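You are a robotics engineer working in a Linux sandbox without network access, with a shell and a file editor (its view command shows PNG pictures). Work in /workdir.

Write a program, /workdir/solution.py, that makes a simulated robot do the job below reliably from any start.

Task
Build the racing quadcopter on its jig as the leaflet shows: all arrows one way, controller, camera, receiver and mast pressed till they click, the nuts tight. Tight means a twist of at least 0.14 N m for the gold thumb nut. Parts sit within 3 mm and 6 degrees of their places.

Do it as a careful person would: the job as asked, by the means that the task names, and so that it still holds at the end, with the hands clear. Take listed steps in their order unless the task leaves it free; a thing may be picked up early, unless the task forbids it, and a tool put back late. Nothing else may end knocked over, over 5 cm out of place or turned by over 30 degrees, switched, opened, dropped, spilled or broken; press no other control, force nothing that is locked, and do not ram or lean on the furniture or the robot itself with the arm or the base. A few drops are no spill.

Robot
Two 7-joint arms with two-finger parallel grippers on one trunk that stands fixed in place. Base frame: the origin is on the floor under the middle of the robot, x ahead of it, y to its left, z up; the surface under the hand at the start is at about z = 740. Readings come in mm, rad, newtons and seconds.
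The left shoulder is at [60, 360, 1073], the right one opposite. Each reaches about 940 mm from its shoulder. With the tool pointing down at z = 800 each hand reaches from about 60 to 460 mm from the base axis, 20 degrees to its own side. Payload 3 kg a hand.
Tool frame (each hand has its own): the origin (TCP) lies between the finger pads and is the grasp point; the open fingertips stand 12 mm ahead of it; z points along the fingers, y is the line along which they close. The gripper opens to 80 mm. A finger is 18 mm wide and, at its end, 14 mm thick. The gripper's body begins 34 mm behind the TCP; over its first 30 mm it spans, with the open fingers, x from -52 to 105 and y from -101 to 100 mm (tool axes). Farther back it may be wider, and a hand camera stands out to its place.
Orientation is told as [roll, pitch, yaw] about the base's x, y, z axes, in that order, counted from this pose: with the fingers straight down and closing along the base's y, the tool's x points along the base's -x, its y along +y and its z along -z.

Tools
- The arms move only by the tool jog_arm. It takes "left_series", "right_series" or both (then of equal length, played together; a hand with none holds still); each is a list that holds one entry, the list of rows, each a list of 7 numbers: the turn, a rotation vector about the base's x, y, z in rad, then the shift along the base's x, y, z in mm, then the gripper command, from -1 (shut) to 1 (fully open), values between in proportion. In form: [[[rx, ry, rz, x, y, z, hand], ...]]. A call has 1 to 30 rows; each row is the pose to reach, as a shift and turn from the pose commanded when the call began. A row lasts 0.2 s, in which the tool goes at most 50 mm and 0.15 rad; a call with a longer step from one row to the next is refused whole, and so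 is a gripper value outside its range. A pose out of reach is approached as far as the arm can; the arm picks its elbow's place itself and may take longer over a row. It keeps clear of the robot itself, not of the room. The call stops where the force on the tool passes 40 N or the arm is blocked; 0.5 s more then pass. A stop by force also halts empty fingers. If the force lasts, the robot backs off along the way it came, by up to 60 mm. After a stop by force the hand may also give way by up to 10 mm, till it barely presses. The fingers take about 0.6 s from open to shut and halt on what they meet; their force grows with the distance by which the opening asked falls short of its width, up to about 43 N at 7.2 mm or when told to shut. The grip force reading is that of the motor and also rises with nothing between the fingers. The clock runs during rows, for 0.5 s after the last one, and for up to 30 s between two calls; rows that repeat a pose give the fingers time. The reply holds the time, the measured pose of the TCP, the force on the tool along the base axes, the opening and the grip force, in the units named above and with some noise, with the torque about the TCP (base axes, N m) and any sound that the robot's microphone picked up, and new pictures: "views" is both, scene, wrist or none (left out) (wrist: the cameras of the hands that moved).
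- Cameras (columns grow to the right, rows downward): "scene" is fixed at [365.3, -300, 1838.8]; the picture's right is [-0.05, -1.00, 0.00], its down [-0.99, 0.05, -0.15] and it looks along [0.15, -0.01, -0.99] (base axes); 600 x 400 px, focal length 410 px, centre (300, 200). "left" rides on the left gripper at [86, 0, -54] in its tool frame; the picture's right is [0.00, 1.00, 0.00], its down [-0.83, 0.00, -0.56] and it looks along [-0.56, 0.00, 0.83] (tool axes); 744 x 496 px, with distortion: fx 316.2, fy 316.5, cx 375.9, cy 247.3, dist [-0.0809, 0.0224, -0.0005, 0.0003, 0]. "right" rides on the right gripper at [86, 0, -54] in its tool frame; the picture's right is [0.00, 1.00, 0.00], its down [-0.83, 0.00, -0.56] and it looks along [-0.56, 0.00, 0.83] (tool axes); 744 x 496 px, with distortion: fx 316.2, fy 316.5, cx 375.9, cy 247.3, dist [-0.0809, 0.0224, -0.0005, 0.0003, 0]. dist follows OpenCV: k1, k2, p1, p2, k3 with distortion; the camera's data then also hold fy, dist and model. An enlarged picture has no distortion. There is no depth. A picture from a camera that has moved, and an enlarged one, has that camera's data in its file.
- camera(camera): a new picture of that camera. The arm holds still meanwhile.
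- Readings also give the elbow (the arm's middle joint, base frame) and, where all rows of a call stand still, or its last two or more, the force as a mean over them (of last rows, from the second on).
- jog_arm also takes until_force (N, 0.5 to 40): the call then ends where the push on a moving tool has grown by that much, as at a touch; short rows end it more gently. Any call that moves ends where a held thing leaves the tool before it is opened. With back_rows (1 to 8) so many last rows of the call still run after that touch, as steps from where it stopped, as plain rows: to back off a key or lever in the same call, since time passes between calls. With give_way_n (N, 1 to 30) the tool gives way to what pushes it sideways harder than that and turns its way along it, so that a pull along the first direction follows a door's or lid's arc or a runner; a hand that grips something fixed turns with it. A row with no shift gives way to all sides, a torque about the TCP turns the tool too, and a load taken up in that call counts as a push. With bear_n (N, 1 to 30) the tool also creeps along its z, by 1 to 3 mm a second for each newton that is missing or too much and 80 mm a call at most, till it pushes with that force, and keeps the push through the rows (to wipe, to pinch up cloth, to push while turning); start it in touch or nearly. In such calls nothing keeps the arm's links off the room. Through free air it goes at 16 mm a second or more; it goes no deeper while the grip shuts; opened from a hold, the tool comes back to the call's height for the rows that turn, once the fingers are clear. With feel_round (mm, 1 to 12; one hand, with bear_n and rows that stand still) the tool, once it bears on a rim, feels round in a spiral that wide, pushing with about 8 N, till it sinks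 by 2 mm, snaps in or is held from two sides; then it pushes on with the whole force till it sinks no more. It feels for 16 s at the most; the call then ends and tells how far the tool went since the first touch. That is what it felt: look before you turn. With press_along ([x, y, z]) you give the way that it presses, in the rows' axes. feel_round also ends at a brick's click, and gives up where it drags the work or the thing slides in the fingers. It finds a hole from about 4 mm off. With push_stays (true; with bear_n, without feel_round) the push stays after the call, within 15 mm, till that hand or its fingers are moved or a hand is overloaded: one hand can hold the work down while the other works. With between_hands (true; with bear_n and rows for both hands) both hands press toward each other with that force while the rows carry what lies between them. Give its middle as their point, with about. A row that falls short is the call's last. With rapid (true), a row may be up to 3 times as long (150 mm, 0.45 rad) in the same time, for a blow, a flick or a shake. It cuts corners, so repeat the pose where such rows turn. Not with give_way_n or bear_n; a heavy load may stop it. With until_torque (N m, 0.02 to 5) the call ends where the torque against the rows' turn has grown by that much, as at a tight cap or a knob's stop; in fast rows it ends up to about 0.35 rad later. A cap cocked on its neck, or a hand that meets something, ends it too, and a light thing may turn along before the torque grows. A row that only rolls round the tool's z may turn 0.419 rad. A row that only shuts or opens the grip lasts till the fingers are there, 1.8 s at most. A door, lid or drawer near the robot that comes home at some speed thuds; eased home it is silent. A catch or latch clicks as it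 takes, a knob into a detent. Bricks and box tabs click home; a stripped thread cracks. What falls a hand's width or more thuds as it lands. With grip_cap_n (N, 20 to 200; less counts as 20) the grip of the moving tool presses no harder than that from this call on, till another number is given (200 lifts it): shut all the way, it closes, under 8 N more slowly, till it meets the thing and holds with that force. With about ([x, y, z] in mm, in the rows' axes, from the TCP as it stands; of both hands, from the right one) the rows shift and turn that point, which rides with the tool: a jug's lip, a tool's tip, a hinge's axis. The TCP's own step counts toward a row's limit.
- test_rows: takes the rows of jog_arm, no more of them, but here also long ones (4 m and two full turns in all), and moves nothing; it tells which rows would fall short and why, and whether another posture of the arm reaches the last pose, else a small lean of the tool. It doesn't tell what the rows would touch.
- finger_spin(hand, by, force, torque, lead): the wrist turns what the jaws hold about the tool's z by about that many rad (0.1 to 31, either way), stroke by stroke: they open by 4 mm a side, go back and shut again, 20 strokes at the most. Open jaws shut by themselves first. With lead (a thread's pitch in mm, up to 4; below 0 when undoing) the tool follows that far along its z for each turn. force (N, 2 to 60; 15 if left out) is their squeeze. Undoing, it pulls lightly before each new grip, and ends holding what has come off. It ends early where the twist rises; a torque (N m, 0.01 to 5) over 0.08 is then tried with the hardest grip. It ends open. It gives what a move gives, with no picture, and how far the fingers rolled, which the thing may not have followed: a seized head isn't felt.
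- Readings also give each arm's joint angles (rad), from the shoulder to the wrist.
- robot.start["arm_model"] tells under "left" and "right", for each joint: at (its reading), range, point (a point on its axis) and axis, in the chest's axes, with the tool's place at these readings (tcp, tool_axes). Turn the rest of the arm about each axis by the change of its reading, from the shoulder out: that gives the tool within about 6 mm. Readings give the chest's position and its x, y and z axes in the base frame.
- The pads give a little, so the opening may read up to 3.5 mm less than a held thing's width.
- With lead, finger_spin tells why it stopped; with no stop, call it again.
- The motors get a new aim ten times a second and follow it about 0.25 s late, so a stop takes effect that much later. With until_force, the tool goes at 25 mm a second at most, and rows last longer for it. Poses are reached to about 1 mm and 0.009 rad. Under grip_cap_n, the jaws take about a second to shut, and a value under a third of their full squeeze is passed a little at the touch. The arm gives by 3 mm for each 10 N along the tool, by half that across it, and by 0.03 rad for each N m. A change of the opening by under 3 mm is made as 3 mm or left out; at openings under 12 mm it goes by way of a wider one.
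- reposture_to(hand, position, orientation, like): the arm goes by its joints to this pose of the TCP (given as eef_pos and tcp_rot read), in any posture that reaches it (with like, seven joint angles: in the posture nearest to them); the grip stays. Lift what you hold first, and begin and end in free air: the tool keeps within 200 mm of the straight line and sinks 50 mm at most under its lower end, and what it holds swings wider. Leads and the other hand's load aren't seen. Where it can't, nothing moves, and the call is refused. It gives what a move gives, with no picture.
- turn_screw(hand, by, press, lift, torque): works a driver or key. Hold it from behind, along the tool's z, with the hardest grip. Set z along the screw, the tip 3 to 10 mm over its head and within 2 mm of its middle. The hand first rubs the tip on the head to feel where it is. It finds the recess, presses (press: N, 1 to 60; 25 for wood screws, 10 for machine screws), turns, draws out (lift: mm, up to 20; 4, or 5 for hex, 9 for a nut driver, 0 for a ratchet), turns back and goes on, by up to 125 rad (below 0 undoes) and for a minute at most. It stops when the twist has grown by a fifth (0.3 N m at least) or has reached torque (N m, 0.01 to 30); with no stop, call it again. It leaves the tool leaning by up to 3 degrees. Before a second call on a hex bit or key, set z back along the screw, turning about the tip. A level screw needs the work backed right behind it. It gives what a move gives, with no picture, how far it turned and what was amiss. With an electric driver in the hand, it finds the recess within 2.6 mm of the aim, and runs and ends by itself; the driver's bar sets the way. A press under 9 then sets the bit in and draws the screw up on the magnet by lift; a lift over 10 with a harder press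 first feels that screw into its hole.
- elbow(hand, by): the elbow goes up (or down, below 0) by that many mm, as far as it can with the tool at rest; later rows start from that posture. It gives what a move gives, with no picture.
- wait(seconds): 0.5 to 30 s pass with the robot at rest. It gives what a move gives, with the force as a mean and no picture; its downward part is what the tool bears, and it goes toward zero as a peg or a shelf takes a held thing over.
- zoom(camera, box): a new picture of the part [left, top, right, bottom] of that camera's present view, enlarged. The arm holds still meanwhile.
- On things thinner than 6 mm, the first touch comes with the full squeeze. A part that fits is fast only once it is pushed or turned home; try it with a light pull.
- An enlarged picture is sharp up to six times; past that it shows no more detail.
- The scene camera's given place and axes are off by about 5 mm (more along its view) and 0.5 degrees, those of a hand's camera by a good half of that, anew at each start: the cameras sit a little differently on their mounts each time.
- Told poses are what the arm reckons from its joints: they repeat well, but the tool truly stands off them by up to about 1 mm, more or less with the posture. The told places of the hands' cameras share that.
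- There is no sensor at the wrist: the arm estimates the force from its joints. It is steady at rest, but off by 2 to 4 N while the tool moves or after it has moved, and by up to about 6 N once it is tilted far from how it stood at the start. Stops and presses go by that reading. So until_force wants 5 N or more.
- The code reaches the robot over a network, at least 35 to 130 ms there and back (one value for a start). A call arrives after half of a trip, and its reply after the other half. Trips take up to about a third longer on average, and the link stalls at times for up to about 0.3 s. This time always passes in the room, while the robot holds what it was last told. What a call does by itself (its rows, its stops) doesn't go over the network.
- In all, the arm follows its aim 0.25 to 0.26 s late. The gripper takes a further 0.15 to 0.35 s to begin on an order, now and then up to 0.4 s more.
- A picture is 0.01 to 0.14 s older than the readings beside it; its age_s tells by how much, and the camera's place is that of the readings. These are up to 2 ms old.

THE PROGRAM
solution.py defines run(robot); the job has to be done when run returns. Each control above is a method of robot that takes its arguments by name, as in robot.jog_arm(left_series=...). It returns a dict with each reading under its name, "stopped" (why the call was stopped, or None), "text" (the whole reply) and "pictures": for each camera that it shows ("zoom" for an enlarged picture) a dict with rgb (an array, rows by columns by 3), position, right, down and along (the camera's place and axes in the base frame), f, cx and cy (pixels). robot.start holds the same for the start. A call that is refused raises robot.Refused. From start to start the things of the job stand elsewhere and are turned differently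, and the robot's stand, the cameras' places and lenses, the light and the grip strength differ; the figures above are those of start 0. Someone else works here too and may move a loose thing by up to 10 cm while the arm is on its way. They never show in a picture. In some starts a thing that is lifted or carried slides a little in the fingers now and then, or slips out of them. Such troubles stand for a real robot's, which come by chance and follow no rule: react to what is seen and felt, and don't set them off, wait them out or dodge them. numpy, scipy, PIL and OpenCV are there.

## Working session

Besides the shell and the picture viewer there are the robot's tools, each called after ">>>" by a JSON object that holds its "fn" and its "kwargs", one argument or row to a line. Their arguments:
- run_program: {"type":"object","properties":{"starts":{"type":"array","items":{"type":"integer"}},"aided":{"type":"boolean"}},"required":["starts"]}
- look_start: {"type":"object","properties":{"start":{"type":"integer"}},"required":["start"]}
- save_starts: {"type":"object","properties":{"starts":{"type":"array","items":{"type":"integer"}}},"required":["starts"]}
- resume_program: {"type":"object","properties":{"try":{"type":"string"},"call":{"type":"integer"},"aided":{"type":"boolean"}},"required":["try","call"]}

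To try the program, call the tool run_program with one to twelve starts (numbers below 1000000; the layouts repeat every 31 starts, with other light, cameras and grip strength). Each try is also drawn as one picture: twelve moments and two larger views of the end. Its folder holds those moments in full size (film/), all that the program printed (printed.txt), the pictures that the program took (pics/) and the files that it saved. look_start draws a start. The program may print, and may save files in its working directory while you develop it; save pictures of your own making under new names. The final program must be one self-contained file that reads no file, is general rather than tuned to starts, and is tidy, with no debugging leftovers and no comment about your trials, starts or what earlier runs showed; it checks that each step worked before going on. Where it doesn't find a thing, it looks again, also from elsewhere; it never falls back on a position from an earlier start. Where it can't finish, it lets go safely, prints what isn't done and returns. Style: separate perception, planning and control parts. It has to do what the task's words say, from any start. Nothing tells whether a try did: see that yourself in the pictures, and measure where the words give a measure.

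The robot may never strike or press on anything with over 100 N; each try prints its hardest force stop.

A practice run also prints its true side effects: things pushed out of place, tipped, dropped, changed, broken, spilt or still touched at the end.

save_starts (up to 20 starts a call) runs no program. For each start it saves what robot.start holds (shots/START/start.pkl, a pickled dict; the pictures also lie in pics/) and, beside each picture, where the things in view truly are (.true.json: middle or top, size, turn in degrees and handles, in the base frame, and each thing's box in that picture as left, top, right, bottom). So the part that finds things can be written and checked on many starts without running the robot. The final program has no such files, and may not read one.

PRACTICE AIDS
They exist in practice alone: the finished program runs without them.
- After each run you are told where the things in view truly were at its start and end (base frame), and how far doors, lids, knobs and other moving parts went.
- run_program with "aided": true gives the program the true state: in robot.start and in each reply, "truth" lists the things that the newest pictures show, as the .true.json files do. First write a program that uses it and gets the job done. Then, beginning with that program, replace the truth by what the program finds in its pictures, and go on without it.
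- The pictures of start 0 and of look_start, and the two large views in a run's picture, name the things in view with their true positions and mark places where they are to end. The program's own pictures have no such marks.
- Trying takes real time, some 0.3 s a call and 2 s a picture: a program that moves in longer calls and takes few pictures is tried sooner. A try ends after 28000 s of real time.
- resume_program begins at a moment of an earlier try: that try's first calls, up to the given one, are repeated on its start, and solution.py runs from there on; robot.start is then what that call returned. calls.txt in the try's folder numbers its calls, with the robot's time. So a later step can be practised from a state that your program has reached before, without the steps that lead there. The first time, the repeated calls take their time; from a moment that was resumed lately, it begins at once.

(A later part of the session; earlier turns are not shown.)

>>> {"fn": "run_program", "kwargs": {
  "starts": [43,44,45,46,47,48,49,50,51,52,53,54],
  "aided": true
}}

```text
start 43: the program ran to its end; ended at 904 s after 708 calls; force stops 0; side effects: none; picture: runs/052_start43/film.png
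truly, at the start (base frame, mm): bottom plate middle [745.0, 18.0, 781.0], turned -90.0 degrees; orange motor arm middle [908.0, -539.0, 757.0], turned 114.0 degrees; orange motor arm middle [386.0, -333.0, 757.0], turned 46.0 degrees; white motor arm middle [499.0, -266.0, 757.0], turned 73.0 degrees; white motor arm middle [777.0, -293.0, 757.0], turned -92.0 degrees; grey deck plate middle [430.0, -16.0, 751.0], turned -58.0 degrees; blue power board middle [750.0, -513.0, 744.0], turned -62.0 degrees; purple standoff middle [416.0, 103.0, 755.0], turned -139.0 degrees; purple standoff middle [480.0, 113.0, 755.0], turned -175.0 degrees; purple standoff middle [836.0, 97.0, 755.0], turned -128.0 degrees; purple standoff middle [685.0, 195.0, 755.0], turned 134.0 degrees; top plate middle [616.0, -82.0, 757.0], turned -45.0 degrees; red flight controller middle [678.0, -411.0, 745.0], turned -154.0 degrees; yellow nose camera middle [613.0, -416.0, 749.0], turned 92.0 degrees; green tail receiver middle [421.0, -432.0, 748.0], turned -24.0 degrees; white compass mast middle [759.0, 177.0, 762.0], turned -137.0 degrees
truly, at the end (base frame, mm): bottom plate middle [650.0, -222.0, 784.0], turned -90.0 degrees; orange motor arm middle [596.0, -292.0, 778.0], turned -135.0 degrees; orange motor arm middle [705.0, -291.0, 778.0], turned -45.0 degrees; white motor arm middle [704.0, -148.0, 778.0], turned 45.0 degrees; white motor arm middle [596.0, -148.0, 778.0], turned 135.0 degrees; grey deck plate middle [650.0, -222.0, 777.0], turned -90.0 degrees; blue power board middle [651.0, -215.0, 774.0], turned -90.0 degrees; purple standoff middle [628.0, -179.0, 784.0], turned 155.0 degrees; purple standoff middle [629.0, -260.0, 784.0], turned -144.0 degrees;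 purple standoff middle [672.0, -259.0, 784.0], turned -53.0 degrees; purple standoff middle [672.0, -179.0, 784.0], turned 124.0 degrees; top plate middle [651.0, -222.0, 805.0], turned -90.0 degrees; red flight controller middle [651.0, -220.0, 784.0], turned -90.0 degrees; yellow nose camera middle [651.0, -285.0, 781.0], turned -90.0 degrees; white compass mast middle [759.0, 177.0, 762.0], turned -137.0 degrees; gold thumb nut middle [549.0, -515.0, 746.0], turned -173.0 degrees
352 inject deck plate [ 551. -237.  868.]
352 dropped deck plate [ 551. -237.  868.]
375 way out deck plate [0.   0.   1.27]
376 way out deck plate [-3.8   7.13  0.37]
406 inject deck plate [ 594. -308.  862.]
406 dropped deck plate [ 594. -308.  862.]
821 inject top plate [ 634. -257.  862.]
821 dropped top plate [ 634. -257.  862.]
854 inject top plate [ 632. -127.  852.]
854 dropped top plate [ 632. -127.  852.]
876 way out top plate [ 0.    0.   14.69]
878 way out top plate [-0.54  4.16  0.09]

start 44: the program ran to its end; ended at 899 s after 709 calls; force stops 0; side effects: none; picture: runs/052_start44/film.png
truly, at the start (base frame, mm): bottom plate middle [740.0, 91.0, 781.0], turned -90.0 degrees; orange motor arm middle [512.0, -391.0, 757.0], turned 138.0 degrees; orange motor arm middle [507.0, -154.0, 757.0], turned 107.0 degrees; white motor arm middle [772.0, -130.0, 757.0], turned -84.0 degrees; white motor arm middle [645.0, -408.0, 757.0], turned 83.0 degrees; grey deck plate middle [607.0, 254.0, 760.0], turned -9.0 degrees; blue power board middle [772.0, -383.0, 744.0], turned -87.0 degrees; purple standoff middle [433.0, 31.0, 755.0], turned -71.0 degrees; purple standoff middle [418.0, -51.0, 755.0], turned -30.0 degrees; purple standoff middle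 [370.0, 237.0, 755.0], turned 97.0 degrees; purple standoff middle [869.0, 150.0, 755.0], turned 13.0 degrees; top plate middle [645.0, 91.0, 761.0], turned -90.0 degrees; red flight controller middle [915.0, -362.0, 745.0], turned 124.0 degrees; yellow nose camera middle [749.0, -480.0, 749.0], turned 177.0 degrees; green tail receiver middle [365.0, -430.0, 748.0], turned 147.0 degrees; white compass mast middle [812.0, 269.0, 762.0], turned -40.0 degrees
truly, at the end (base frame, mm): bottom plate middle [650.0, -122.0, 784.0], turned -90.0 degrees; orange motor arm middle [597.0, -192.0, 778.0], turned -135.0 degrees; orange motor arm middle [705.0, -191.0, 778.0], turned -45.0 degrees; white motor arm middle [597.0, -47.0, 778.0], turned 135.0 degrees; white motor arm middle [704.0, -47.0, 778.0], turned 45.0 degrees; grey deck plate middle [651.0, -122.0, 777.0], turned -90.0 degrees; blue power board middle [651.0, -115.0, 774.0], turned -90.0 degrees; purple standoff middle [629.0, -159.0, 784.0], turned -31.0 degrees; purple standoff middle [673.0, -159.0, 784.0], turned -40.0 degrees; purple standoff middle [434.0, 159.0, 746.0], turned 45.0 degrees; purple standoff middle [673.0, -79.0, 784.0], turned 64.0 degrees; top plate middle [645.0, 91.0, 761.0], turned -90.0 degrees; red flight controller middle [651.0, -119.0, 784.0], turned -90.0 degrees; yellow nose camera middle [651.0, -185.0, 781.0], turned -90.0 degrees; green tail receiver middle [650.0, -52.0, 777.0], turned -90.0 degrees; white compass mast middle [812.0, 269.0, 762.0], turned -40.0 degrees
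257 not there orange arm [ 512. -391.  756.]
457 inject deck plate [ 632. -156.  850.]
457 dropped deck plate [ 632. -156.  850.]
480 way out deck plate [0.   0.   1.11]
480 way out deck plate [-3.76 -0.94  0.61]
510 inject deck plate [706. -98. 853.]
510 dropped deck plate [706. -98. 853.]
882 dropped standoff [463. 165. 815.]
Stopped: the standoff cannot be reached. Not fitted: standoff, top plate, nut, nut, nut, nut, mast.

start 45: the program ran to its end; ended at 1477 s after 1077 calls; force stops 0; side effects: none; picture: runs/052_start45/film.png
truly, at the start (base frame, mm): bottom plate middle [724.0, 126.0, 781.0], turned 163.0 degrees; orange motor arm middle [808.0, -460.0, 757.0], turned -27.0 degrees; orange motor arm middle [352.0, -346.0, 757.0], turned 45.0 degrees; white motor arm middle [616.0, -373.0, 757.0], turned -103.0 degrees; white motor arm middle [894.0, -368.0, 757.0], turned -3.0 degrees; grey deck plate middle [580.0, 126.0, 766.0], turned -93.0 degrees; blue power board middle [718.0, -313.0, 744.0], turned 98.0 degrees; purple standoff middle [395.0, 78.0, 755.0], turned -97.0 degrees; purple standoff middle [473.0, 112.0, 755.0], turned -155.0 degrees; purple standoff middle [754.0, 280.0, 755.0], turned 10.0 degrees; purple standoff middle [411.0, 281.0, 755.0], turned -35.0 degrees; top plate middle [518.0, -63.0, 751.0], turned 152.0 degrees; red flight controller middle [469.0, -190.0, 745.0], turned 174.0 degrees; yellow nose camera middle [522.0, -296.0, 749.0], turned -73.0 degrees; green tail receiver middle [684.0, -483.0, 748.0], turned 160.0 degrees; white compass mast middle [863.0, 169.0, 762.0], turned 107.0 degrees
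truly, at the end (base frame, mm): bottom plate middle [650.0, -122.0, 784.0], turned -90.0 degrees; orange motor arm middle [597.0, -192.0, 778.0], turned -135.0 degrees; orange motor arm middle [705.0, -191.0, 778.0], turned -45.0 degrees; white motor arm middle [704.0, -47.0, 778.0], turned 45.0 degrees; white motor arm middle [597.0, -47.0, 778.0], turned 135.0 degrees; grey deck plate middle [650.0, -122.0, 777.0], turned -90.0 degrees; blue power board middle [651.0, -115.0, 774.0], turned -90.0 degrees; purple standoff middle [629.0, -159.0, 784.0], turned -84.0 degrees; purple standoff middle [672.0, -79.0, 784.0], turned 57.0 degrees; purple standoff middle [628.0, -80.0, 784.0], turned -110.0 degrees; top plate middle [651.0, -123.0, 805.0], turned -90.0 degrees; red flight controller middle [651.0, -119.0, 784.0], turned -90.0 degrees; yellow nose camera middle [651.0, -185.0, 781.0], turned -90.0 degrees; green tail receiver middle [650.0, -52.0, 777.0], turned -90.0 degrees; white compass mast middle [863.0, 169.0, 762.0], turned 107.0 degrees; gold thumb nut middle [478.0, 10.0, 746.0], turned 22.0 degrees
207 not there orange arm [ 479. -405.  756.]
379 not there orange arm [ 479. -405.  756.]
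723 inject deck plate [625. -34. 843.]
723 dropped deck plate [625. -34. 843.]
762 not there deck plate [596. -83. 810.]
914 inject deck plate [ 586. -168.  842.]
914 dropped deck plate [ 586. -168.  842.]
1396 inject top plate [642. -97. 849.]
1396 dropped top plate [642. -97. 849.]
1432 inject top plate [ 584. -198.  841.]
1432 dropped top plate [ 584. -198.  841.]

start 46: the program ran to its end; ended at 1061 s after 838 calls; force stops 0; side effects: none; picture: runs/052_start46/film.png
truly, at the start (base frame, mm): bottom plate middle [745.0, 118.0, 781.0], turned -90.0 degrees; orange motor arm middle [458.0, -200.0, 757.0], turned 134.0 degrees; orange motor arm middle [505.0, -342.0, 757.0], turned -59.0 degrees; white motor arm middle [585.0, -350.0, 757.0], turned -90.0 degrees; white motor arm middle [692.0, -350.0, 757.0], turned -92.0 degrees; grey deck plate middle [510.0, 66.0, 761.0], turned 103.0 degrees; blue power board middle [756.0, -450.0, 744.0], turned 101.0 degrees; purple standoff middle [738.0, 243.0, 755.0], turned -144.0 degrees; purple standoff middle [582.0, 27.0, 755.0], turned -102.0 degrees; purple standoff middle [512.0, -94.0, 755.0], turned 89.0 degrees; purple standoff middle [790.0, -25.0, 755.0], turned 138.0 degrees; top plate middle [860.0, 186.0, 746.0], turned 73.0 degrees; red flight controller middle [644.0, -479.0, 745.0], turned -103.0 degrees; yellow nose camera middle [406.0, -458.0, 749.0], turned 70.0 degrees; green tail receiver middle [722.0, -508.0, 748.0], turned 3.0 degrees; white compass mast middle [746.0, 289.0, 762.0], turned -91.0 degrees
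truly, at the end (base frame, mm): bottom plate middle [650.0, -122.0, 784.0], turned -90.0 degrees; orange motor arm middle [704.0, -191.0, 778.0], turned -45.0 degrees; orange motor arm middle [596.0, -192.0, 778.0], turned -135.0 degrees; white motor arm middle [596.0, -47.0, 778.0], turned 135.0 degrees; white motor arm middle [704.0, -48.0, 778.0], turned 45.0 degrees; grey deck plate middle [651.0, -122.0, 777.0], turned -90.0 degrees; blue power board middle [651.0, -114.0, 774.0], turned -90.0 degrees; purple standoff middle [628.0, -79.0, 784.0], turned -172.0 degrees; purple standoff middle [629.0, -160.0, 784.0], turned -77.0 degrees; purple standoff middle [673.0, -79.0, 784.0], turned -173.0 degrees; top plate middle [650.0, -122.0, 805.0], turned -90.0 degrees; red flight controller middle [651.0, -119.0, 784.0], turned -90.0 degrees; green tail receiver middle [651.0, -52.0, 777.0], turned -90.0 degrees; white compass mast middle [746.0, 289.0, 762.0], turned -91.0 degrees; gold thumb nut middle [820.0, -493.0, 746.0], turned -51.0 degrees; gold thumb nut middle [475.0, -425.0, 746.0], turned 168.0 degrees
103 travel right no route [439. -80. 770.] [ 415. -136.  807.]
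376 way out deck plate [0.   0.   0.25]
377 way out deck plate [-5.66  5.66  2.4 ]
408 inject deck plate [ 640. -189.  841.]
408 dropped deck plate [ 640. -189.  841.]
460 inject deck plate [ 559. -111.  842.]
460 dropped deck plate [ 559. -111.  842.]
483 way out deck plate [0.   0.   1.13]
484 way out deck plate [-7.73  2.07  0.23]
960 inject top plate [ 651. -110.  847.]
960 dropped top plate [ 651. -110.  847.]
1001 inject top plate [639. -69. 860.]
1001 dropped top plate [639. -69. 860.]

start 47: the program ran to its end; ended at 1105 s after 881 calls; force stops 2, the hardest at 40 N; side effects: none; picture: runs/052_start47/film.png
truly, at the start (base frame, mm): bottom plate middle [742.0, 104.0, 781.0], turned -89.0 degrees; orange motor arm middle [450.0, -76.0, 757.0], turned 96.0 degrees; orange motor arm middle [591.0, -356.0, 757.0], turned 69.0 degrees; white motor arm middle [361.0, -312.0, 757.0], turned 118.0 degrees; white motor arm middle [758.0, -330.0, 757.0], turned -97.0 degrees; grey deck plate middle [459.0, -195.0, 751.0], turned 175.0 degrees; blue power board middle [845.0, -393.0, 744.0], turned -5.0 degrees; purple standoff middle [463.0, 161.0, 755.0], turned -88.0 degrees; purple standoff middle [664.0, 2.0, 761.0], turned -54.0 degrees; purple standoff middle [528.0, -39.0, 746.0], turned 89.0 degrees; purple standoff middle [725.0, -2.0, 761.0], turned 155.0 degrees; top plate middle [571.0, 103.0, 761.0], turned 90.0 degrees; red flight controller middle [695.0, -427.0, 745.0], turned -84.0 degrees; yellow nose camera middle [775.0, -500.0, 749.0], turned 142.0 degrees; green tail receiver middle [491.0, -476.0, 748.0], turned -18.0 degrees; white compass mast middle [771.0, 266.0, 762.0], turned -179.0 degrees
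truly, at the end (base frame, mm): bottom plate middle [650.0, -123.0, 784.0], turned -90.0 degrees; orange motor arm middle [596.0, -192.0, 778.0], turned -135.0 degrees; orange motor arm middle [704.0, -192.0, 778.0], turned -45.0 degrees; white motor arm middle [595.0, -50.0, 778.0], turned 137.0 degrees; white motor arm middle [704.0, -48.0, 778.0], turned 45.0 degrees; grey deck plate middle [649.0, -123.0, 777.0], turned -90.0 degrees; blue power board middle [650.0, -116.0, 774.0], turned -90.0 degrees; purple standoff middle [627.0, -80.0, 784.0], turned -64.0 degrees; purple standoff middle [672.0, -80.0, 784.0], turned -63.0 degrees; purple standoff middle [628.0, -160.0, 784.0], turned 108.0 degrees; purple standoff middle [672.0, -160.0, 784.0], turned 139.0 degrees; top plate middle [637.0, 7.0, 761.0], turned -9.0 degrees; red flight controller middle [650.0, -120.0, 784.0], turned -89.0 degrees; yellow nose camera middle [650.0, -186.0, 781.0], turned -90.0 degrees; green tail receiver middle [649.0, -53.0, 777.0], turned -90.0 degrees; white compass mast middle [771.0, 266.0, 762.0], turned -179.0 degrees
454 inject deck plate [545. -40. 854.]
454 dropped deck plate [545. -40. 854.]
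505 inject deck plate [ 689. -148.  851.]
505 dropped deck plate [ 689. -148.  851.]
1027 inject top plate [ 606. -207.  837.]
1027 dropped top plate [ 606. -207.  837.]
1049 way out top plate [0. 0. 1.]
1050 way out top plate [-3.9   6.93  0.1 ]
1085 inject top plate [626.  12. 842.]
1085 dropped top plate [626.  12. 842.]
Stopped: the top plate cannot be reached. Not fitted: top plate, nut, nut, nut, nut, mast.

start 48: the program ran to its end; ended at 1021 s after 821 calls; force stops 0; side effects: none; picture: runs/052_start48/film.png
truly, at the start (base frame, mm): bottom plate middle [527.0, -118.0, 771.0], turned -128.0 degrees; orange motor arm middle [648.0, -340.0, 757.0], turned -93.0 degrees; orange motor arm middle [473.0, -383.0, 757.0], turned -168.0 degrees; white motor arm middle [693.0, -484.0, 757.0], turned -5.0 degrees; white motor arm middle [747.0, -375.0, 757.0], turned 144.0 degrees; grey deck plate middle [442.0, 115.0, 751.0], turned -105.0 degrees; blue power board middle [865.0, -451.0, 744.0], turned -89.0 degrees; purple standoff middle [609.0, 186.0, 755.0], turned 17.0 degrees; purple standoff middle [354.0, 110.0, 755.0], turned 96.0 degrees; purple standoff middle [342.0, 186.0, 755.0], turned 133.0 degrees; purple standoff middle [622.0, 284.0, 755.0], turned -66.0 degrees; top plate middle [715.0, 71.0, 759.0], turned 6.0 degrees; red flight controller middle [545.0, -460.0, 745.0], turned -53.0 degrees; yellow nose camera middle [341.0, -202.0, 749.0], turned -129.0 degrees; green tail receiver middle [520.0, -521.0, 748.0], turned -177.0 degrees; white compass mast middle [874.0, 224.0, 762.0], turned 69.0 degrees
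truly, at the end (base frame, mm): bottom plate middle [650.0, -122.0, 784.0], turned -90.0 degrees; orange motor arm middle [705.0, -191.0, 778.0], turned -44.0 degrees; orange motor arm middle [597.0, -192.0, 778.0], turned -134.0 degrees; white motor arm middle [596.0, -48.0, 778.0], turned 135.0 degrees; white motor arm middle [704.0, -47.0, 778.0], turned 45.0 degrees; grey deck plate middle [650.0, -122.0, 777.0], turned -90.0 degrees; blue power board middle [650.0, -116.0, 774.0], turned -90.0 degrees; purple standoff middle [672.0, -160.0, 784.0], turned 9.0 degrees; purple standoff middle [628.0, -160.0, 784.0], turned 131.0 degrees; purple standoff middle [628.0, -80.0, 784.0], turned 67.0 degrees; purple standoff middle [672.0, -80.0, 784.0], turned -83.0 degrees; top plate middle [650.0, -122.0, 805.0], turned -90.0 degrees; red flight controller middle [650.0, -120.0, 784.0], turned -90.0 degrees; yellow nose camera middle [651.0, -185.0, 781.0], turned -90.0 degrees; green tail receiver middle [650.0, -53.0, 777.0], turned -89.0 degrees; white compass mast middle [874.0, 224.0, 762.0], turned 69.0 degrees
199 dropped bottom plate [ 530. -115.  769.]
405 not there deck plate [442. 115. 751.]
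441 inject deck plate [ 601. -118.  853.]
441 dropped deck plate [ 601. -118.  853.]
471 inject deck plate [516. -46. 851.]
471 dropped deck plate [516. -46. 851.]
484 not there nut [480. -45. 746.]
500 way out deck plate [0.   0.   7.19]
502 way out deck plate [-6.83 -3.7   4.32]
920 inject top plate [ 584. -179.  860.]
920 dropped top plate [ 584. -179.  860.]
956 inject top plate [ 642. -102.  859.]
956 dropped top plate [ 642. -102.  859.]

start 49: the program ran to its end; ended at 1090 s after 895 calls; force stops 1, the hardest at 40 N; side effects: none; picture: runs/052_start49/film.png
truly, at the start (base frame, mm): bottom plate middle [798.0, 144.0, 769.0], turned 117.0 degrees; orange motor arm middle [469.0, -285.0, 757.0], turned 111.0 degrees; orange motor arm middle [340.0, -446.0, 757.0], turned 37.0 degrees; white motor arm middle [454.0, -147.0, 757.0], turned -144.0 degrees; white motor arm middle [651.0, -415.0, 757.0], turned 89.0 degrees; grey deck plate middle [511.0, 20.0, 762.0], turned -88.0 degrees; blue power board middle [758.0, -355.0, 744.0], turned 46.0 degrees; purple standoff middle [610.0, 253.0, 755.0], turned -82.0 degrees; purple standoff middle [450.0, 97.0, 755.0], turned -105.0 degrees; purple standoff middle [659.0, -85.0, 761.0], turned -48.0 degrees; purple standoff middle [403.0, 144.0, 755.0], turned 41.0 degrees; top plate middle [650.0, 67.0, 761.0], turned -90.0 degrees; red flight controller middle [876.0, -461.0, 745.0], turned -139.0 degrees; yellow nose camera middle [583.0, -518.0, 749.0], turned 166.0 degrees; green tail receiver middle [729.0, -484.0, 748.0], turned 10.0 degrees; white compass mast middle [692.0, 232.0, 762.0], turned 96.0 degrees
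truly, at the end (base frame, mm): bottom plate middle [650.0, -172.0, 784.0], turned -90.0 degrees; orange motor arm middle [704.0, -242.0, 778.0], turned -45.0 degrees; orange motor arm middle [596.0, -242.0, 778.0], turned -135.0 degrees; white motor arm middle [704.0, -98.0, 778.0], turned 45.0 degrees; white motor arm middle [596.0, -97.0, 778.0], turned 134.0 degrees; grey deck plate middle [650.0, -172.0, 777.0], turned -90.0 degrees; blue power board middle [650.0, -165.0, 774.0], turned -91.0 degrees; purple standoff middle [628.0, -130.0, 784.0], turned -125.0 degrees; purple standoff middle [627.0, -209.0, 784.0], turned -68.0 degrees; purple standoff middle [672.0, -209.0, 784.0], turned -61.0 degrees; purple standoff middle [672.0, -130.0, 784.0], turned 6.0 degrees; top plate middle [584.0, -53.0, 778.0], turned 117.0 degrees; red flight controller middle [649.0, -170.0, 784.0], turned -91.0 degrees; yellow nose camera middle [649.0, -235.0, 781.0], turned -91.0 degrees; green tail receiver middle [650.0, -102.0, 777.0], turned -90.0 degrees; white compass mast middle [692.0, 232.0, 762.0], turned 96.0 degrees
290 dropped white arm [ 452. -147.  785.]
417 inject deck plate [ 590. -220.  865.]
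417 dropped deck plate [ 590. -220.  865.]
439 missed deck plate 22.0
462 inject deck plate [ 564. -102.  862.]
462 dropped deck plate [ 564. -102.  862.]
490 dropped top plate [ 424. -182.  762.]
805 dropped standoff [601. -15. 835.]
924 dropped standoff [ 525. -104.  803.]
974 dropped standoff [472. -55. 786.]
1033 dropped top plate [ 480. -144.  804.]
1062 inject top plate [599. -63. 860.]
1062 dropped top plate [599. -63. 860.]
Stopped: the top plate cannot be reached. Not fitted: top plate, nut, nut, nut, nut, mast.

start 50: the program ran to its end; ended at 841 s after 534 calls; force stops 0; side effects: none; picture: runs/052_start50/film.png
truly, at the start (base frame, mm): bottom plate middle [765.0, 60.0, 781.0], turned 101.0 degrees; orange motor arm middle [645.0, -394.0, 757.0], turned -86.0 degrees; orange motor arm middle [468.0, -281.0, 757.0], turned 79.0 degrees; white motor arm middle [558.0, -401.0, 757.0], turned -92.0 degrees; white motor arm middle [718.0, -389.0, 757.0], turned -101.0 degrees; grey deck plate middle [505.0, -109.0, 755.0], turned 143.0 degrees; blue power board middle [660.0, -526.0, 744.0], turned 94.0 degrees; purple standoff middle [700.0, 240.0, 755.0], turned 137.0 degrees; purple standoff middle [445.0, 174.0, 755.0], turned -2.0 degrees; purple standoff middle [687.0, -22.0, 755.0], turned -85.0 degrees; purple standoff middle [798.0, -72.0, 755.0], turned 34.0 degrees; top plate middle [588.0, 61.0, 761.0], turned -65.0 degrees; red flight controller middle [827.0, -530.0, 745.0], turned 52.0 degrees; yellow nose camera middle [852.0, -437.0, 749.0], turned 97.0 degrees; green tail receiver middle [576.0, -514.0, 748.0], turned 7.0 degrees; white compass mast middle [916.0, 181.0, 762.0], turned -112.0 degrees
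truly, at the end (base frame, mm): bottom plate middle [650.0, -172.0, 784.0], turned -90.0 degrees; orange motor arm middle [704.0, -242.0, 778.0], turned -45.0 degrees; orange motor arm middle [595.0, -241.0, 778.0], turned -136.0 degrees; white motor arm middle [596.0, -97.0, 778.0], turned 135.0 degrees; white motor arm middle [704.0, -98.0, 778.0], turned 45.0 degrees; grey deck plate middle [605.0, -284.0, 755.0], turned 94.0 degrees; blue power board middle [660.0, -526.0, 744.0], turned 94.0 degrees; purple standoff middle [700.0, 240.0, 755.0], turned 137.0 degrees; purple standoff middle [687.0, -22.0, 755.0], turned -85.0 degrees; purple standoff middle [798.0, -72.0, 755.0], turned 34.0 degrees; top plate middle [425.0, -110.0, 746.0], turned -65.0 degrees; red flight controller middle [827.0, -530.0, 745.0], turned 52.0 degrees; yellow nose camera middle [852.0, -437.0, 749.0], turned 97.0 degrees; green tail receiver middle [486.0, -408.0, 748.0], turned 31.0 degrees; white compass mast middle [479.0, 4.0, 762.0], turned -142.0 degrees; gold thumb nut middle [524.0, -519.0, 746.0], turned 9.0 degrees
350 inject deck plate [ 648. -151.  845.]
350 dropped deck plate [ 648. -151.  845.]
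406 inject deck plate [ 686. -236.  858.]
406 dropped deck plate [ 686. -236.  858.]
442 not there deck plate [ 552. -259.  777.]
Stopped: no deck plate is to be seen. Not fitted: deck plate, power board, controller, receiver, camera, standoff, standoff, standoff, standoff, top plate, nut, nut, nut, nut, mast.

start 51: the program ran to its end; ended at 1027 s after 784 calls; force stops 0; side effects: none; picture: runs/052_start51/film.png
truly, at the start (base frame, mm): bottom plate middle [860.0, -11.0, 766.0], turned 93.0 degrees; orange motor arm middle [454.0, -269.0, 757.0], turned 98.0 degrees; orange motor arm middle [358.0, -442.0, 757.0], turned 119.0 degrees; white motor arm middle [520.0, -542.0, 757.0], turned -78.0 degrees; white motor arm middle [764.0, -545.0, 757.0], turned 82.0 degrees; grey deck plate middle [514.0, -18.0, 763.0], turned 92.0 degrees; blue power board middle [816.0, -665.0, 744.0], turned 86.0 degrees; purple standoff middle [700.0, 36.0, 755.0], turned 55.0 degrees; purple standoff middle [685.0, -243.0, 761.0], turned -87.0 degrees; purple standoff middle [789.0, 101.0, 755.0], turned 107.0 degrees; top plate middle [680.0, -114.0, 761.0], turned -47.0 degrees; red flight controller middle [582.0, -671.0, 745.0], turned 80.0 degrees; yellow nose camera middle [701.0, -571.0, 749.0], turned 149.0 degrees; green tail receiver middle [446.0, -404.0, 748.0], turned -46.0 degrees; white compass mast middle [750.0, 23.0, 762.0], turned -99.0 degrees; gold thumb nut middle [875.0, -670.0, 746.0], turned 71.0 degrees
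truly, at the end (base frame, mm): bottom plate middle [650.0, -322.0, 784.0], turned -90.0 degrees; orange motor arm middle [705.0, -392.0, 778.0], turned -45.0 degrees; orange motor arm middle [596.0, -392.0, 778.0], turned -135.0 degrees; white motor arm middle [704.0, -248.0, 778.0], turned 45.0 degrees; white motor arm middle [597.0, -248.0, 778.0], turned 135.0 degrees; grey deck plate middle [651.0, -322.0, 777.0], turned -90.0 degrees; blue power board middle [651.0, -315.0, 774.0], turned -90.0 degrees; purple standoff middle [629.0, -359.0, 784.0], turned 12.0 degrees; purple standoff middle [629.0, -279.0, 784.0], turned 69.0 degrees; purple standoff middle [673.0, -360.0, 784.0], turned 101.0 degrees; purple standoff middle [673.0, -280.0, 784.0], turned 114.0 degrees; top plate middle [651.0, -322.0, 805.0], turned -90.0 degrees; red flight controller middle [651.0, -319.0, 784.0], turned -90.0 degrees; yellow nose camera middle [651.0, -385.0, 781.0], turned -90.0 degrees; green tail receiver middle [651.0, -252.0, 777.0], turned -90.0 degrees; white compass mast middle [750.0, 23.0, 762.0], turned -99.0 degrees
348 not there white arm [ 764. -546.  757.]
484 inject deck plate [ 579. -249.  844.]
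484 dropped deck plate [ 579. -249.  844.]
536 inject deck plate [ 623. -420.  860.]
536 dropped deck plate [ 623. -420.  860.]
943 inject top plate [ 567. -383.  857.]
943 dropped top plate [ 567. -383.  857.]
972 inject top plate [ 630. -343.  869.]
972 dropped top plate [ 630. -343.  869.]

start 52: the program ran to its end; ended at 909 s after 766 calls; force stops 1, the hardest at 40 N; side effects: none; picture: runs/052_start52/film.png
truly, at the start (base frame, mm): bottom plate middle [693.0, 16.0, 781.0], turned -89.0 degrees; orange motor arm middle [743.0, -479.0, 757.0], turned -10.0 degrees; orange motor arm middle [500.0, -216.0, 757.0], turned 114.0 degrees; white motor arm middle [731.0, -397.0, 757.0], turned -21.0 degrees; white motor arm middle [464.0, -382.0, 757.0], turned -30.0 degrees; grey deck plate middle [383.0, -36.0, 751.0], turned 19.0 degrees; blue power board middle [914.0, -546.0, 744.0], turned -62.0 degrees; purple standoff middle [784.0, -17.0, 755.0], turned 115.0 degrees; purple standoff middle [696.0, 128.0, 755.0], turned -66.0 degrees; purple standoff middle [641.0, -122.0, 761.0], turned 20.0 degrees; purple standoff middle [386.0, 46.0, 755.0], turned 102.0 degrees; top plate middle [716.0, -210.0, 752.0], turned 96.0 degrees; red flight controller middle [659.0, -568.0, 745.0], turned -74.0 degrees; yellow nose camera middle [564.0, -486.0, 749.0], turned 71.0 degrees; green tail receiver middle [487.0, -583.0, 748.0], turned -106.0 degrees; white compass mast middle [798.0, 148.0, 762.0], turned 150.0 degrees
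truly, at the end (base frame, mm): bottom plate middle [650.0, -223.0, 784.0], turned -90.0 degrees; orange motor arm middle [596.0, -292.0, 778.0], turned -135.0 degrees; orange motor arm middle [704.0, -292.0, 778.0], turned -45.0 degrees; white motor arm middle [704.0, -148.0, 778.0], turned 45.0 degrees; white motor arm middle [596.0, -148.0, 778.0], turned 135.0 degrees; grey deck plate middle [651.0, -223.0, 777.0], turned -90.0 degrees; blue power board middle [651.0, -216.0, 774.0], turned -90.0 degrees; purple standoff middle [673.0, -260.0, 784.0], turned 175.0 degrees; purple standoff middle [673.0, -180.0, 784.0], turned -21.0 degrees; purple standoff middle [629.0, -260.0, 784.0], turned 42.0 degrees; top plate middle [651.0, -222.0, 805.0], turned -90.0 degrees; red flight controller middle [651.0, -220.0, 784.0], turned -90.0 degrees; yellow nose camera middle [651.0, -286.0, 781.0], turned -90.0 degrees; white compass mast middle [798.0, 148.0, 762.0], turned 150.0 degrees; gold thumb nut middle [618.0, -406.0, 746.0], turned -69.0 degrees; gold thumb nut middle [776.0, -593.0, 746.0], turned -145.0 degrees
356 inject deck plate [ 614. -350.  842.]
356 dropped deck plate [ 614. -350.  842.]
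382 inject deck plate [ 605. -212.  858.]
382 dropped deck plate [ 605. -212.  858.]
835 inject top plate [ 551. -340.  830.]
835 dropped top plate [ 551. -340.  830.]
856 way out top plate [0. 0. 1.]
856 way out top plate [-4.   0.2  0. ]
865 inject top plate [ 660. -233.  853.]
865 dropped top plate [ 660. -233.  853.]

start 53: the program ran to its end; ended at 1117 s after 888 calls; force stops 0; side effects: none; picture: runs/052_start53/film.png
truly, at the start (base frame, mm): bottom plate middle [768.0, -43.0, 781.0], turned -94.0 degrees; orange motor arm middle [691.0, -517.0, 757.0], turned -83.0 degrees; orange motor arm middle [489.0, -187.0, 757.0], turned 59.0 degrees; white motor arm middle [635.0, -500.0, 757.0], turned -90.0 degrees; white motor arm middle [770.0, -501.0, 757.0], turned -103.0 degrees; grey deck plate middle [550.0, -25.0, 762.0], turned 34.0 degrees; blue power board middle [897.0, -565.0, 744.0], turned -120.0 degrees; purple standoff middle [656.0, -337.0, 761.0], turned -50.0 degrees; purple standoff middle [819.0, 63.0, 755.0], turned 5.0 degrees; purple standoff middle [688.0, 117.0, 761.0], turned 129.0 degrees; purple standoff middle [774.0, 71.0, 755.0], turned 52.0 degrees; top plate middle [673.0, -36.0, 761.0], turned -94.0 degrees; red flight controller middle [427.0, -623.0, 745.0], turned 110.0 degrees; yellow nose camera middle [483.0, -418.0, 749.0], turned -87.0 degrees; green tail receiver middle [877.0, -642.0, 748.0], turned -149.0 degrees; white compass mast middle [876.0, -9.0, 762.0], turned 5.0 degrees
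truly, at the end (base frame, mm): bottom plate middle [700.0, -272.0, 784.0], turned -90.0 degrees; orange motor arm middle [754.0, -342.0, 778.0], turned -45.0 degrees; orange motor arm middle [647.0, -342.0, 778.0], turned -134.0 degrees; white motor arm middle [647.0, -197.0, 778.0], turned 135.0 degrees; white motor arm middle [754.0, -198.0, 778.0], turned 45.0 degrees; grey deck plate middle [701.0, -272.0, 777.0], turned -90.0 degrees; blue power board middle [700.0, -265.0, 774.0], turned -90.0 degrees; purple standoff middle [723.0, -309.0, 784.0], turned -61.0 degrees; purple standoff middle [722.0, -229.0, 784.0], turned 53.0 degrees; purple standoff middle [679.0, -229.0, 784.0], turned 120.0 degrees; purple standoff middle [679.0, -309.0, 784.0], turned -23.0 degrees; top plate middle [650.0, -294.0, 788.0], turned -65.0 degrees; red flight controller middle [700.0, -269.0, 784.0], turned -90.0 degrees; yellow nose camera middle [701.0, -335.0, 781.0], turned -90.0 degrees; green tail receiver middle [701.0, -202.0, 777.0], turned -90.0 degrees; white compass mast middle [855.0, -46.0, 762.0], turned 2.0 degrees
76 not there mast [875.  -9. 761.]
328 dropped bottom plate [ 715. -264.  788.]
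381 dropped bottom plate [647. -91. 806.]
582 inject deck plate [ 621. -233.  851.]
582 dropped deck plate [ 621. -233.  851.]
612 inject deck plate [ 748. -335.  866.]
612 dropped deck plate [ 748. -335.  866.]
648 no entry deck plate 2.8
856 dropped camera [ 518. -359.  836.]
1097 inject top plate [ 657. -313.  857.]
1097 dropped top plate [ 657. -313.  857.]
Stopped: the top plate cannot be reached. Not fitted: top plate, nut, nut, nut, nut, mast.

start 54: the program ran to its end; ended at 1053 s after 647 calls; force stops 0; side effects: none; picture: runs/052_start54/film.png
truly, at the start (base frame, mm): bottom plate middle [740.0, -10.0, 781.0], turned -101.0 degrees; orange motor arm middle [637.0, -468.0, 757.0], turned -92.0 degrees; orange motor arm middle [472.0, -205.0, 757.0], turned 73.0 degrees; white motor arm middle [576.0, -439.0, 757.0], turned 93.0 degrees; white motor arm middle [747.0, -434.0, 757.0], turned 75.0 degrees; grey deck plate middle [432.0, 7.0, 751.0], turned -2.0 degrees; blue power board middle [713.0, -571.0, 744.0], turned -169.0 degrees; purple standoff middle [472.0, 92.0, 755.0], turned -118.0 degrees; purple standoff middle [888.0, 74.0, 755.0], turned 168.0 degrees; purple standoff middle [760.0, 192.0, 755.0], turned -102.0 degrees; purple standoff middle [750.0, 146.0, 755.0], turned 13.0 degrees; top plate middle [646.0, 7.0, 761.0], turned -101.0 degrees; red flight controller middle [490.0, -325.0, 745.0], turned 128.0 degrees; yellow nose camera middle [918.0, -471.0, 749.0], turned 30.0 degrees; green tail receiver middle [324.0, -475.0, 748.0], turned -96.0 degrees; white compass mast middle [834.0, 156.0, 762.0], turned 98.0 degrees
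truly, at the end (base frame, mm): bottom plate middle [650.0, -222.0, 784.0], turned -90.0 degrees; orange motor arm middle [596.0, -292.0, 778.0], turned -135.0 degrees; orange motor arm middle [705.0, -292.0, 778.0], turned -45.0 degrees; white motor arm middle [596.0, -148.0, 778.0], turned 135.0 degrees; white motor arm middle [704.0, -147.0, 778.0], turned 45.0 degrees; grey deck plate middle [641.0, -118.0, 768.0], turned -73.0 degrees; blue power board middle [713.0, -571.0, 744.0], turned -169.0 degrees; purple standoff middle [472.0, 92.0, 755.0], turned -118.0 degrees; purple standoff middle [474.0, -84.0, 755.0], turned 172.0 degrees; purple standoff middle [760.0, 192.0, 755.0], turned -102.0 degrees; purple standoff middle [750.0, 146.0, 755.0], turned 13.0 degrees; top plate middle [649.0, 9.0, 761.0], turned -97.0 degrees; red flight controller middle [490.0, -325.0, 745.0], turned 128.0 degrees; yellow nose camera middle [811.0, -474.0, 749.0], turned 23.0 degrees; green tail receiver middle [324.0, -475.0, 748.0], turned -96.0 degrees; white compass mast middle [834.0, 156.0, 762.0], turned 98.0 degrees
94 refused left [777. 101. 968.] [ 510.  190. 1001.]
204 dropped bottom plate [726. -99. 819.]
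434 inject deck plate [ 636. -227.  837.]
434 dropped deck plate [ 636. -227.  837.]
457 not there deck plate [ 664. -193.  796.]
478 not there deck plate [ 659. -195.  794.]
518 not there deck plate [ 635. -460.  750.]
530 not there deck plate [ 613. -472.  750.]
554 dropped deck plate [ 585. -146.  855.]
693 not there deck plate [ 636. -167.  800.]
760 not there deck plate [647. -65. 793.]
822 not there deck plate [ 628. -113.  783.]
Stopped: the deck plate cannot be reached. Not fitted: deck plate, power board, controller, receiver, camera, standoff, standoff, standoff, standoff, top plate, nut, nut, nut, nut, mast.
```

```bash
cd /workdir; for s in 44 47 49 53; do echo == $s; tail -14 runs/052_start$s/log.txt | cut -c1-180; done; grep -n "def dump" -A8 devlog.py; cat tmp/mv3.py | head -30
```

```text
== 44
 871.2 inspect standoff 0.93 [ 0.52  0.62 -0.18 -0.   -0.   -4.29]
 872.7 take standoff right direct [ 0  0 24] 0.0 [369.74 236.68 769.88] 0 42 592
 878.1 gripped 10.7 12
   view 110
 880.2   held standoff 0.98 [-0.18  0.31  0.11 -0.68 -1.1   0.04] 0.98 [-0.22  0.32  0.13 -0.76 -1.12  0.3 ]
 881.9 dropped standoff [463. 165. 815.]
 881.9 find again standoff [463. 165. 739.]
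   view 111
   view 112
   view 113
 895.1 stock gone [] missing ['standoff']
 895.1 found standoff [434. 159. 745.] 0.76 90
 895.1 blocked standoff [434. 159. 745.] ['standoff']
 895.1   stroke blockers None
== 47
1076.7   held top plate 0.94 [ 0.44 -0.12  0.03  0.13 -0.04  0.13] 0.93 [ 0.44 -0.12  0.03  0.12 -0.04  0.13]
1085.1 inject top plate [626.  12. 842.]
1085.1 dropped top plate [626.  12. 842.]
1085.1 find again top plate [626.  12. 740.]
   view 131
   view 132
   view 133
1093.9 stock gone [] missing ['top plate']
1093.9 found top plate [ 771. -245.  785.] 0.62 76
1093.9 tidy top plate [ 771. -245.  785.]
1093.9 blocked top plate [ 771. -245.  785.] ['top plate']
1093.9   stroke blockers None
1093.9 blocked top plate [ 771. -245.  785.] ['top plate']
1093.9   stroke blockers None
== 49
1061.6 inject top plate [599. -63. 860.]
1061.6 dropped top plate [599. -63. 860.]
1061.6 find again top plate [599. -63. 740.]
   view 141
   view 142
   view 143
1071.4 stock gone [] missing ['top plate']
1071.4 found top plate [767. -52. 806.] 0.52 66
1071.4 found top plate [580. -52. 775.] 0.56 70
1071.4 tidy top plate [580. -52. 775.]
1071.4 blocked top plate [580. -52. 775.] ['top plate']
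1071.4   stroke blockers None
1071.4 blocked top plate [580. -52. 775.] ['top plate']
1071.4   stroke blockers None
== 53
1091.2   held top plate 0.92 [-0.25 -0.09 -0.2  -0.04 -0.17  0.18] 0.92 [-0.25 -0.1  -0.21 -0.06 -0.17  0.18]
1097.1 inject top plate [ 657. -313.  857.]
1097.1 dropped top plate [ 657. -313.  857.]
1097.1 find again top plate [ 657. -313.  739.]
   view 144
   view 145
   view 146
1107.4 stock gone [] missing ['top plate']
1107.4 found top plate [ 650. -294.  787.] 0.81 55
1107.4 tidy top plate [ 650. -294.  787.]
1107.4 blocked top plate [ 650. -294.  787.] ['top plate']
1107.4   stroke blockers None
1107.4 blocked top plate [ 650. -294.  787.] ['top plate']
1107.4   stroke blockers None
18:    def dump(s,w):
19-        pickle.dump(dict(things=[(t.kind,t.pose,t.doubt) for t in w.things],level=w.level,walls=w.walls,clutter=w.clutter,truth=s.truth),open('world.pkl','wb'))
exec(open('/workdir/tmp/load.py').read())
ims=[]
for a in sys.argv[1:]:
    r,n=a.split(':'); r=r.replace('/','_start'); vshow(r,[int(n)],cols=1,over=False); im=cv2.imread('/workdir/tmp/o.png'); cv2.putText(im,a,(10,400),0,0.7,(0,0,255),2); ims.append(im)
while len(ims)%3: ims.append(ims[0]*0)
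cv2.imwrite('/workdir/tmp/o.png',np.vstack([np.hstack(ims[i:i+3]) for i in range(0,len(ims),3)]))
```

```bash
cd /workdir && python3 - <<'EOF'
import glob,subprocess
a=[]
for s in (44,47,49,53):
    v=sorted(glob.glob(f'runs/052_start{s}/v*.pkl')); n=int(v[-1][-7:-4]); a+=[f'052/{s}:{k}' for k in (n-2,n-1,n)]
print(a); subprocess.run(['python3','tmp/mv3.py']+a)
EOF
```

```text
['052/44:111', '052/44:112', '052/44:113', '052/47:131', '052/47:132', '052/47:133', '052/49:141', '052/49:142', '052/49:143', '052/53:144', '052/53:145', '052/53:146']
```

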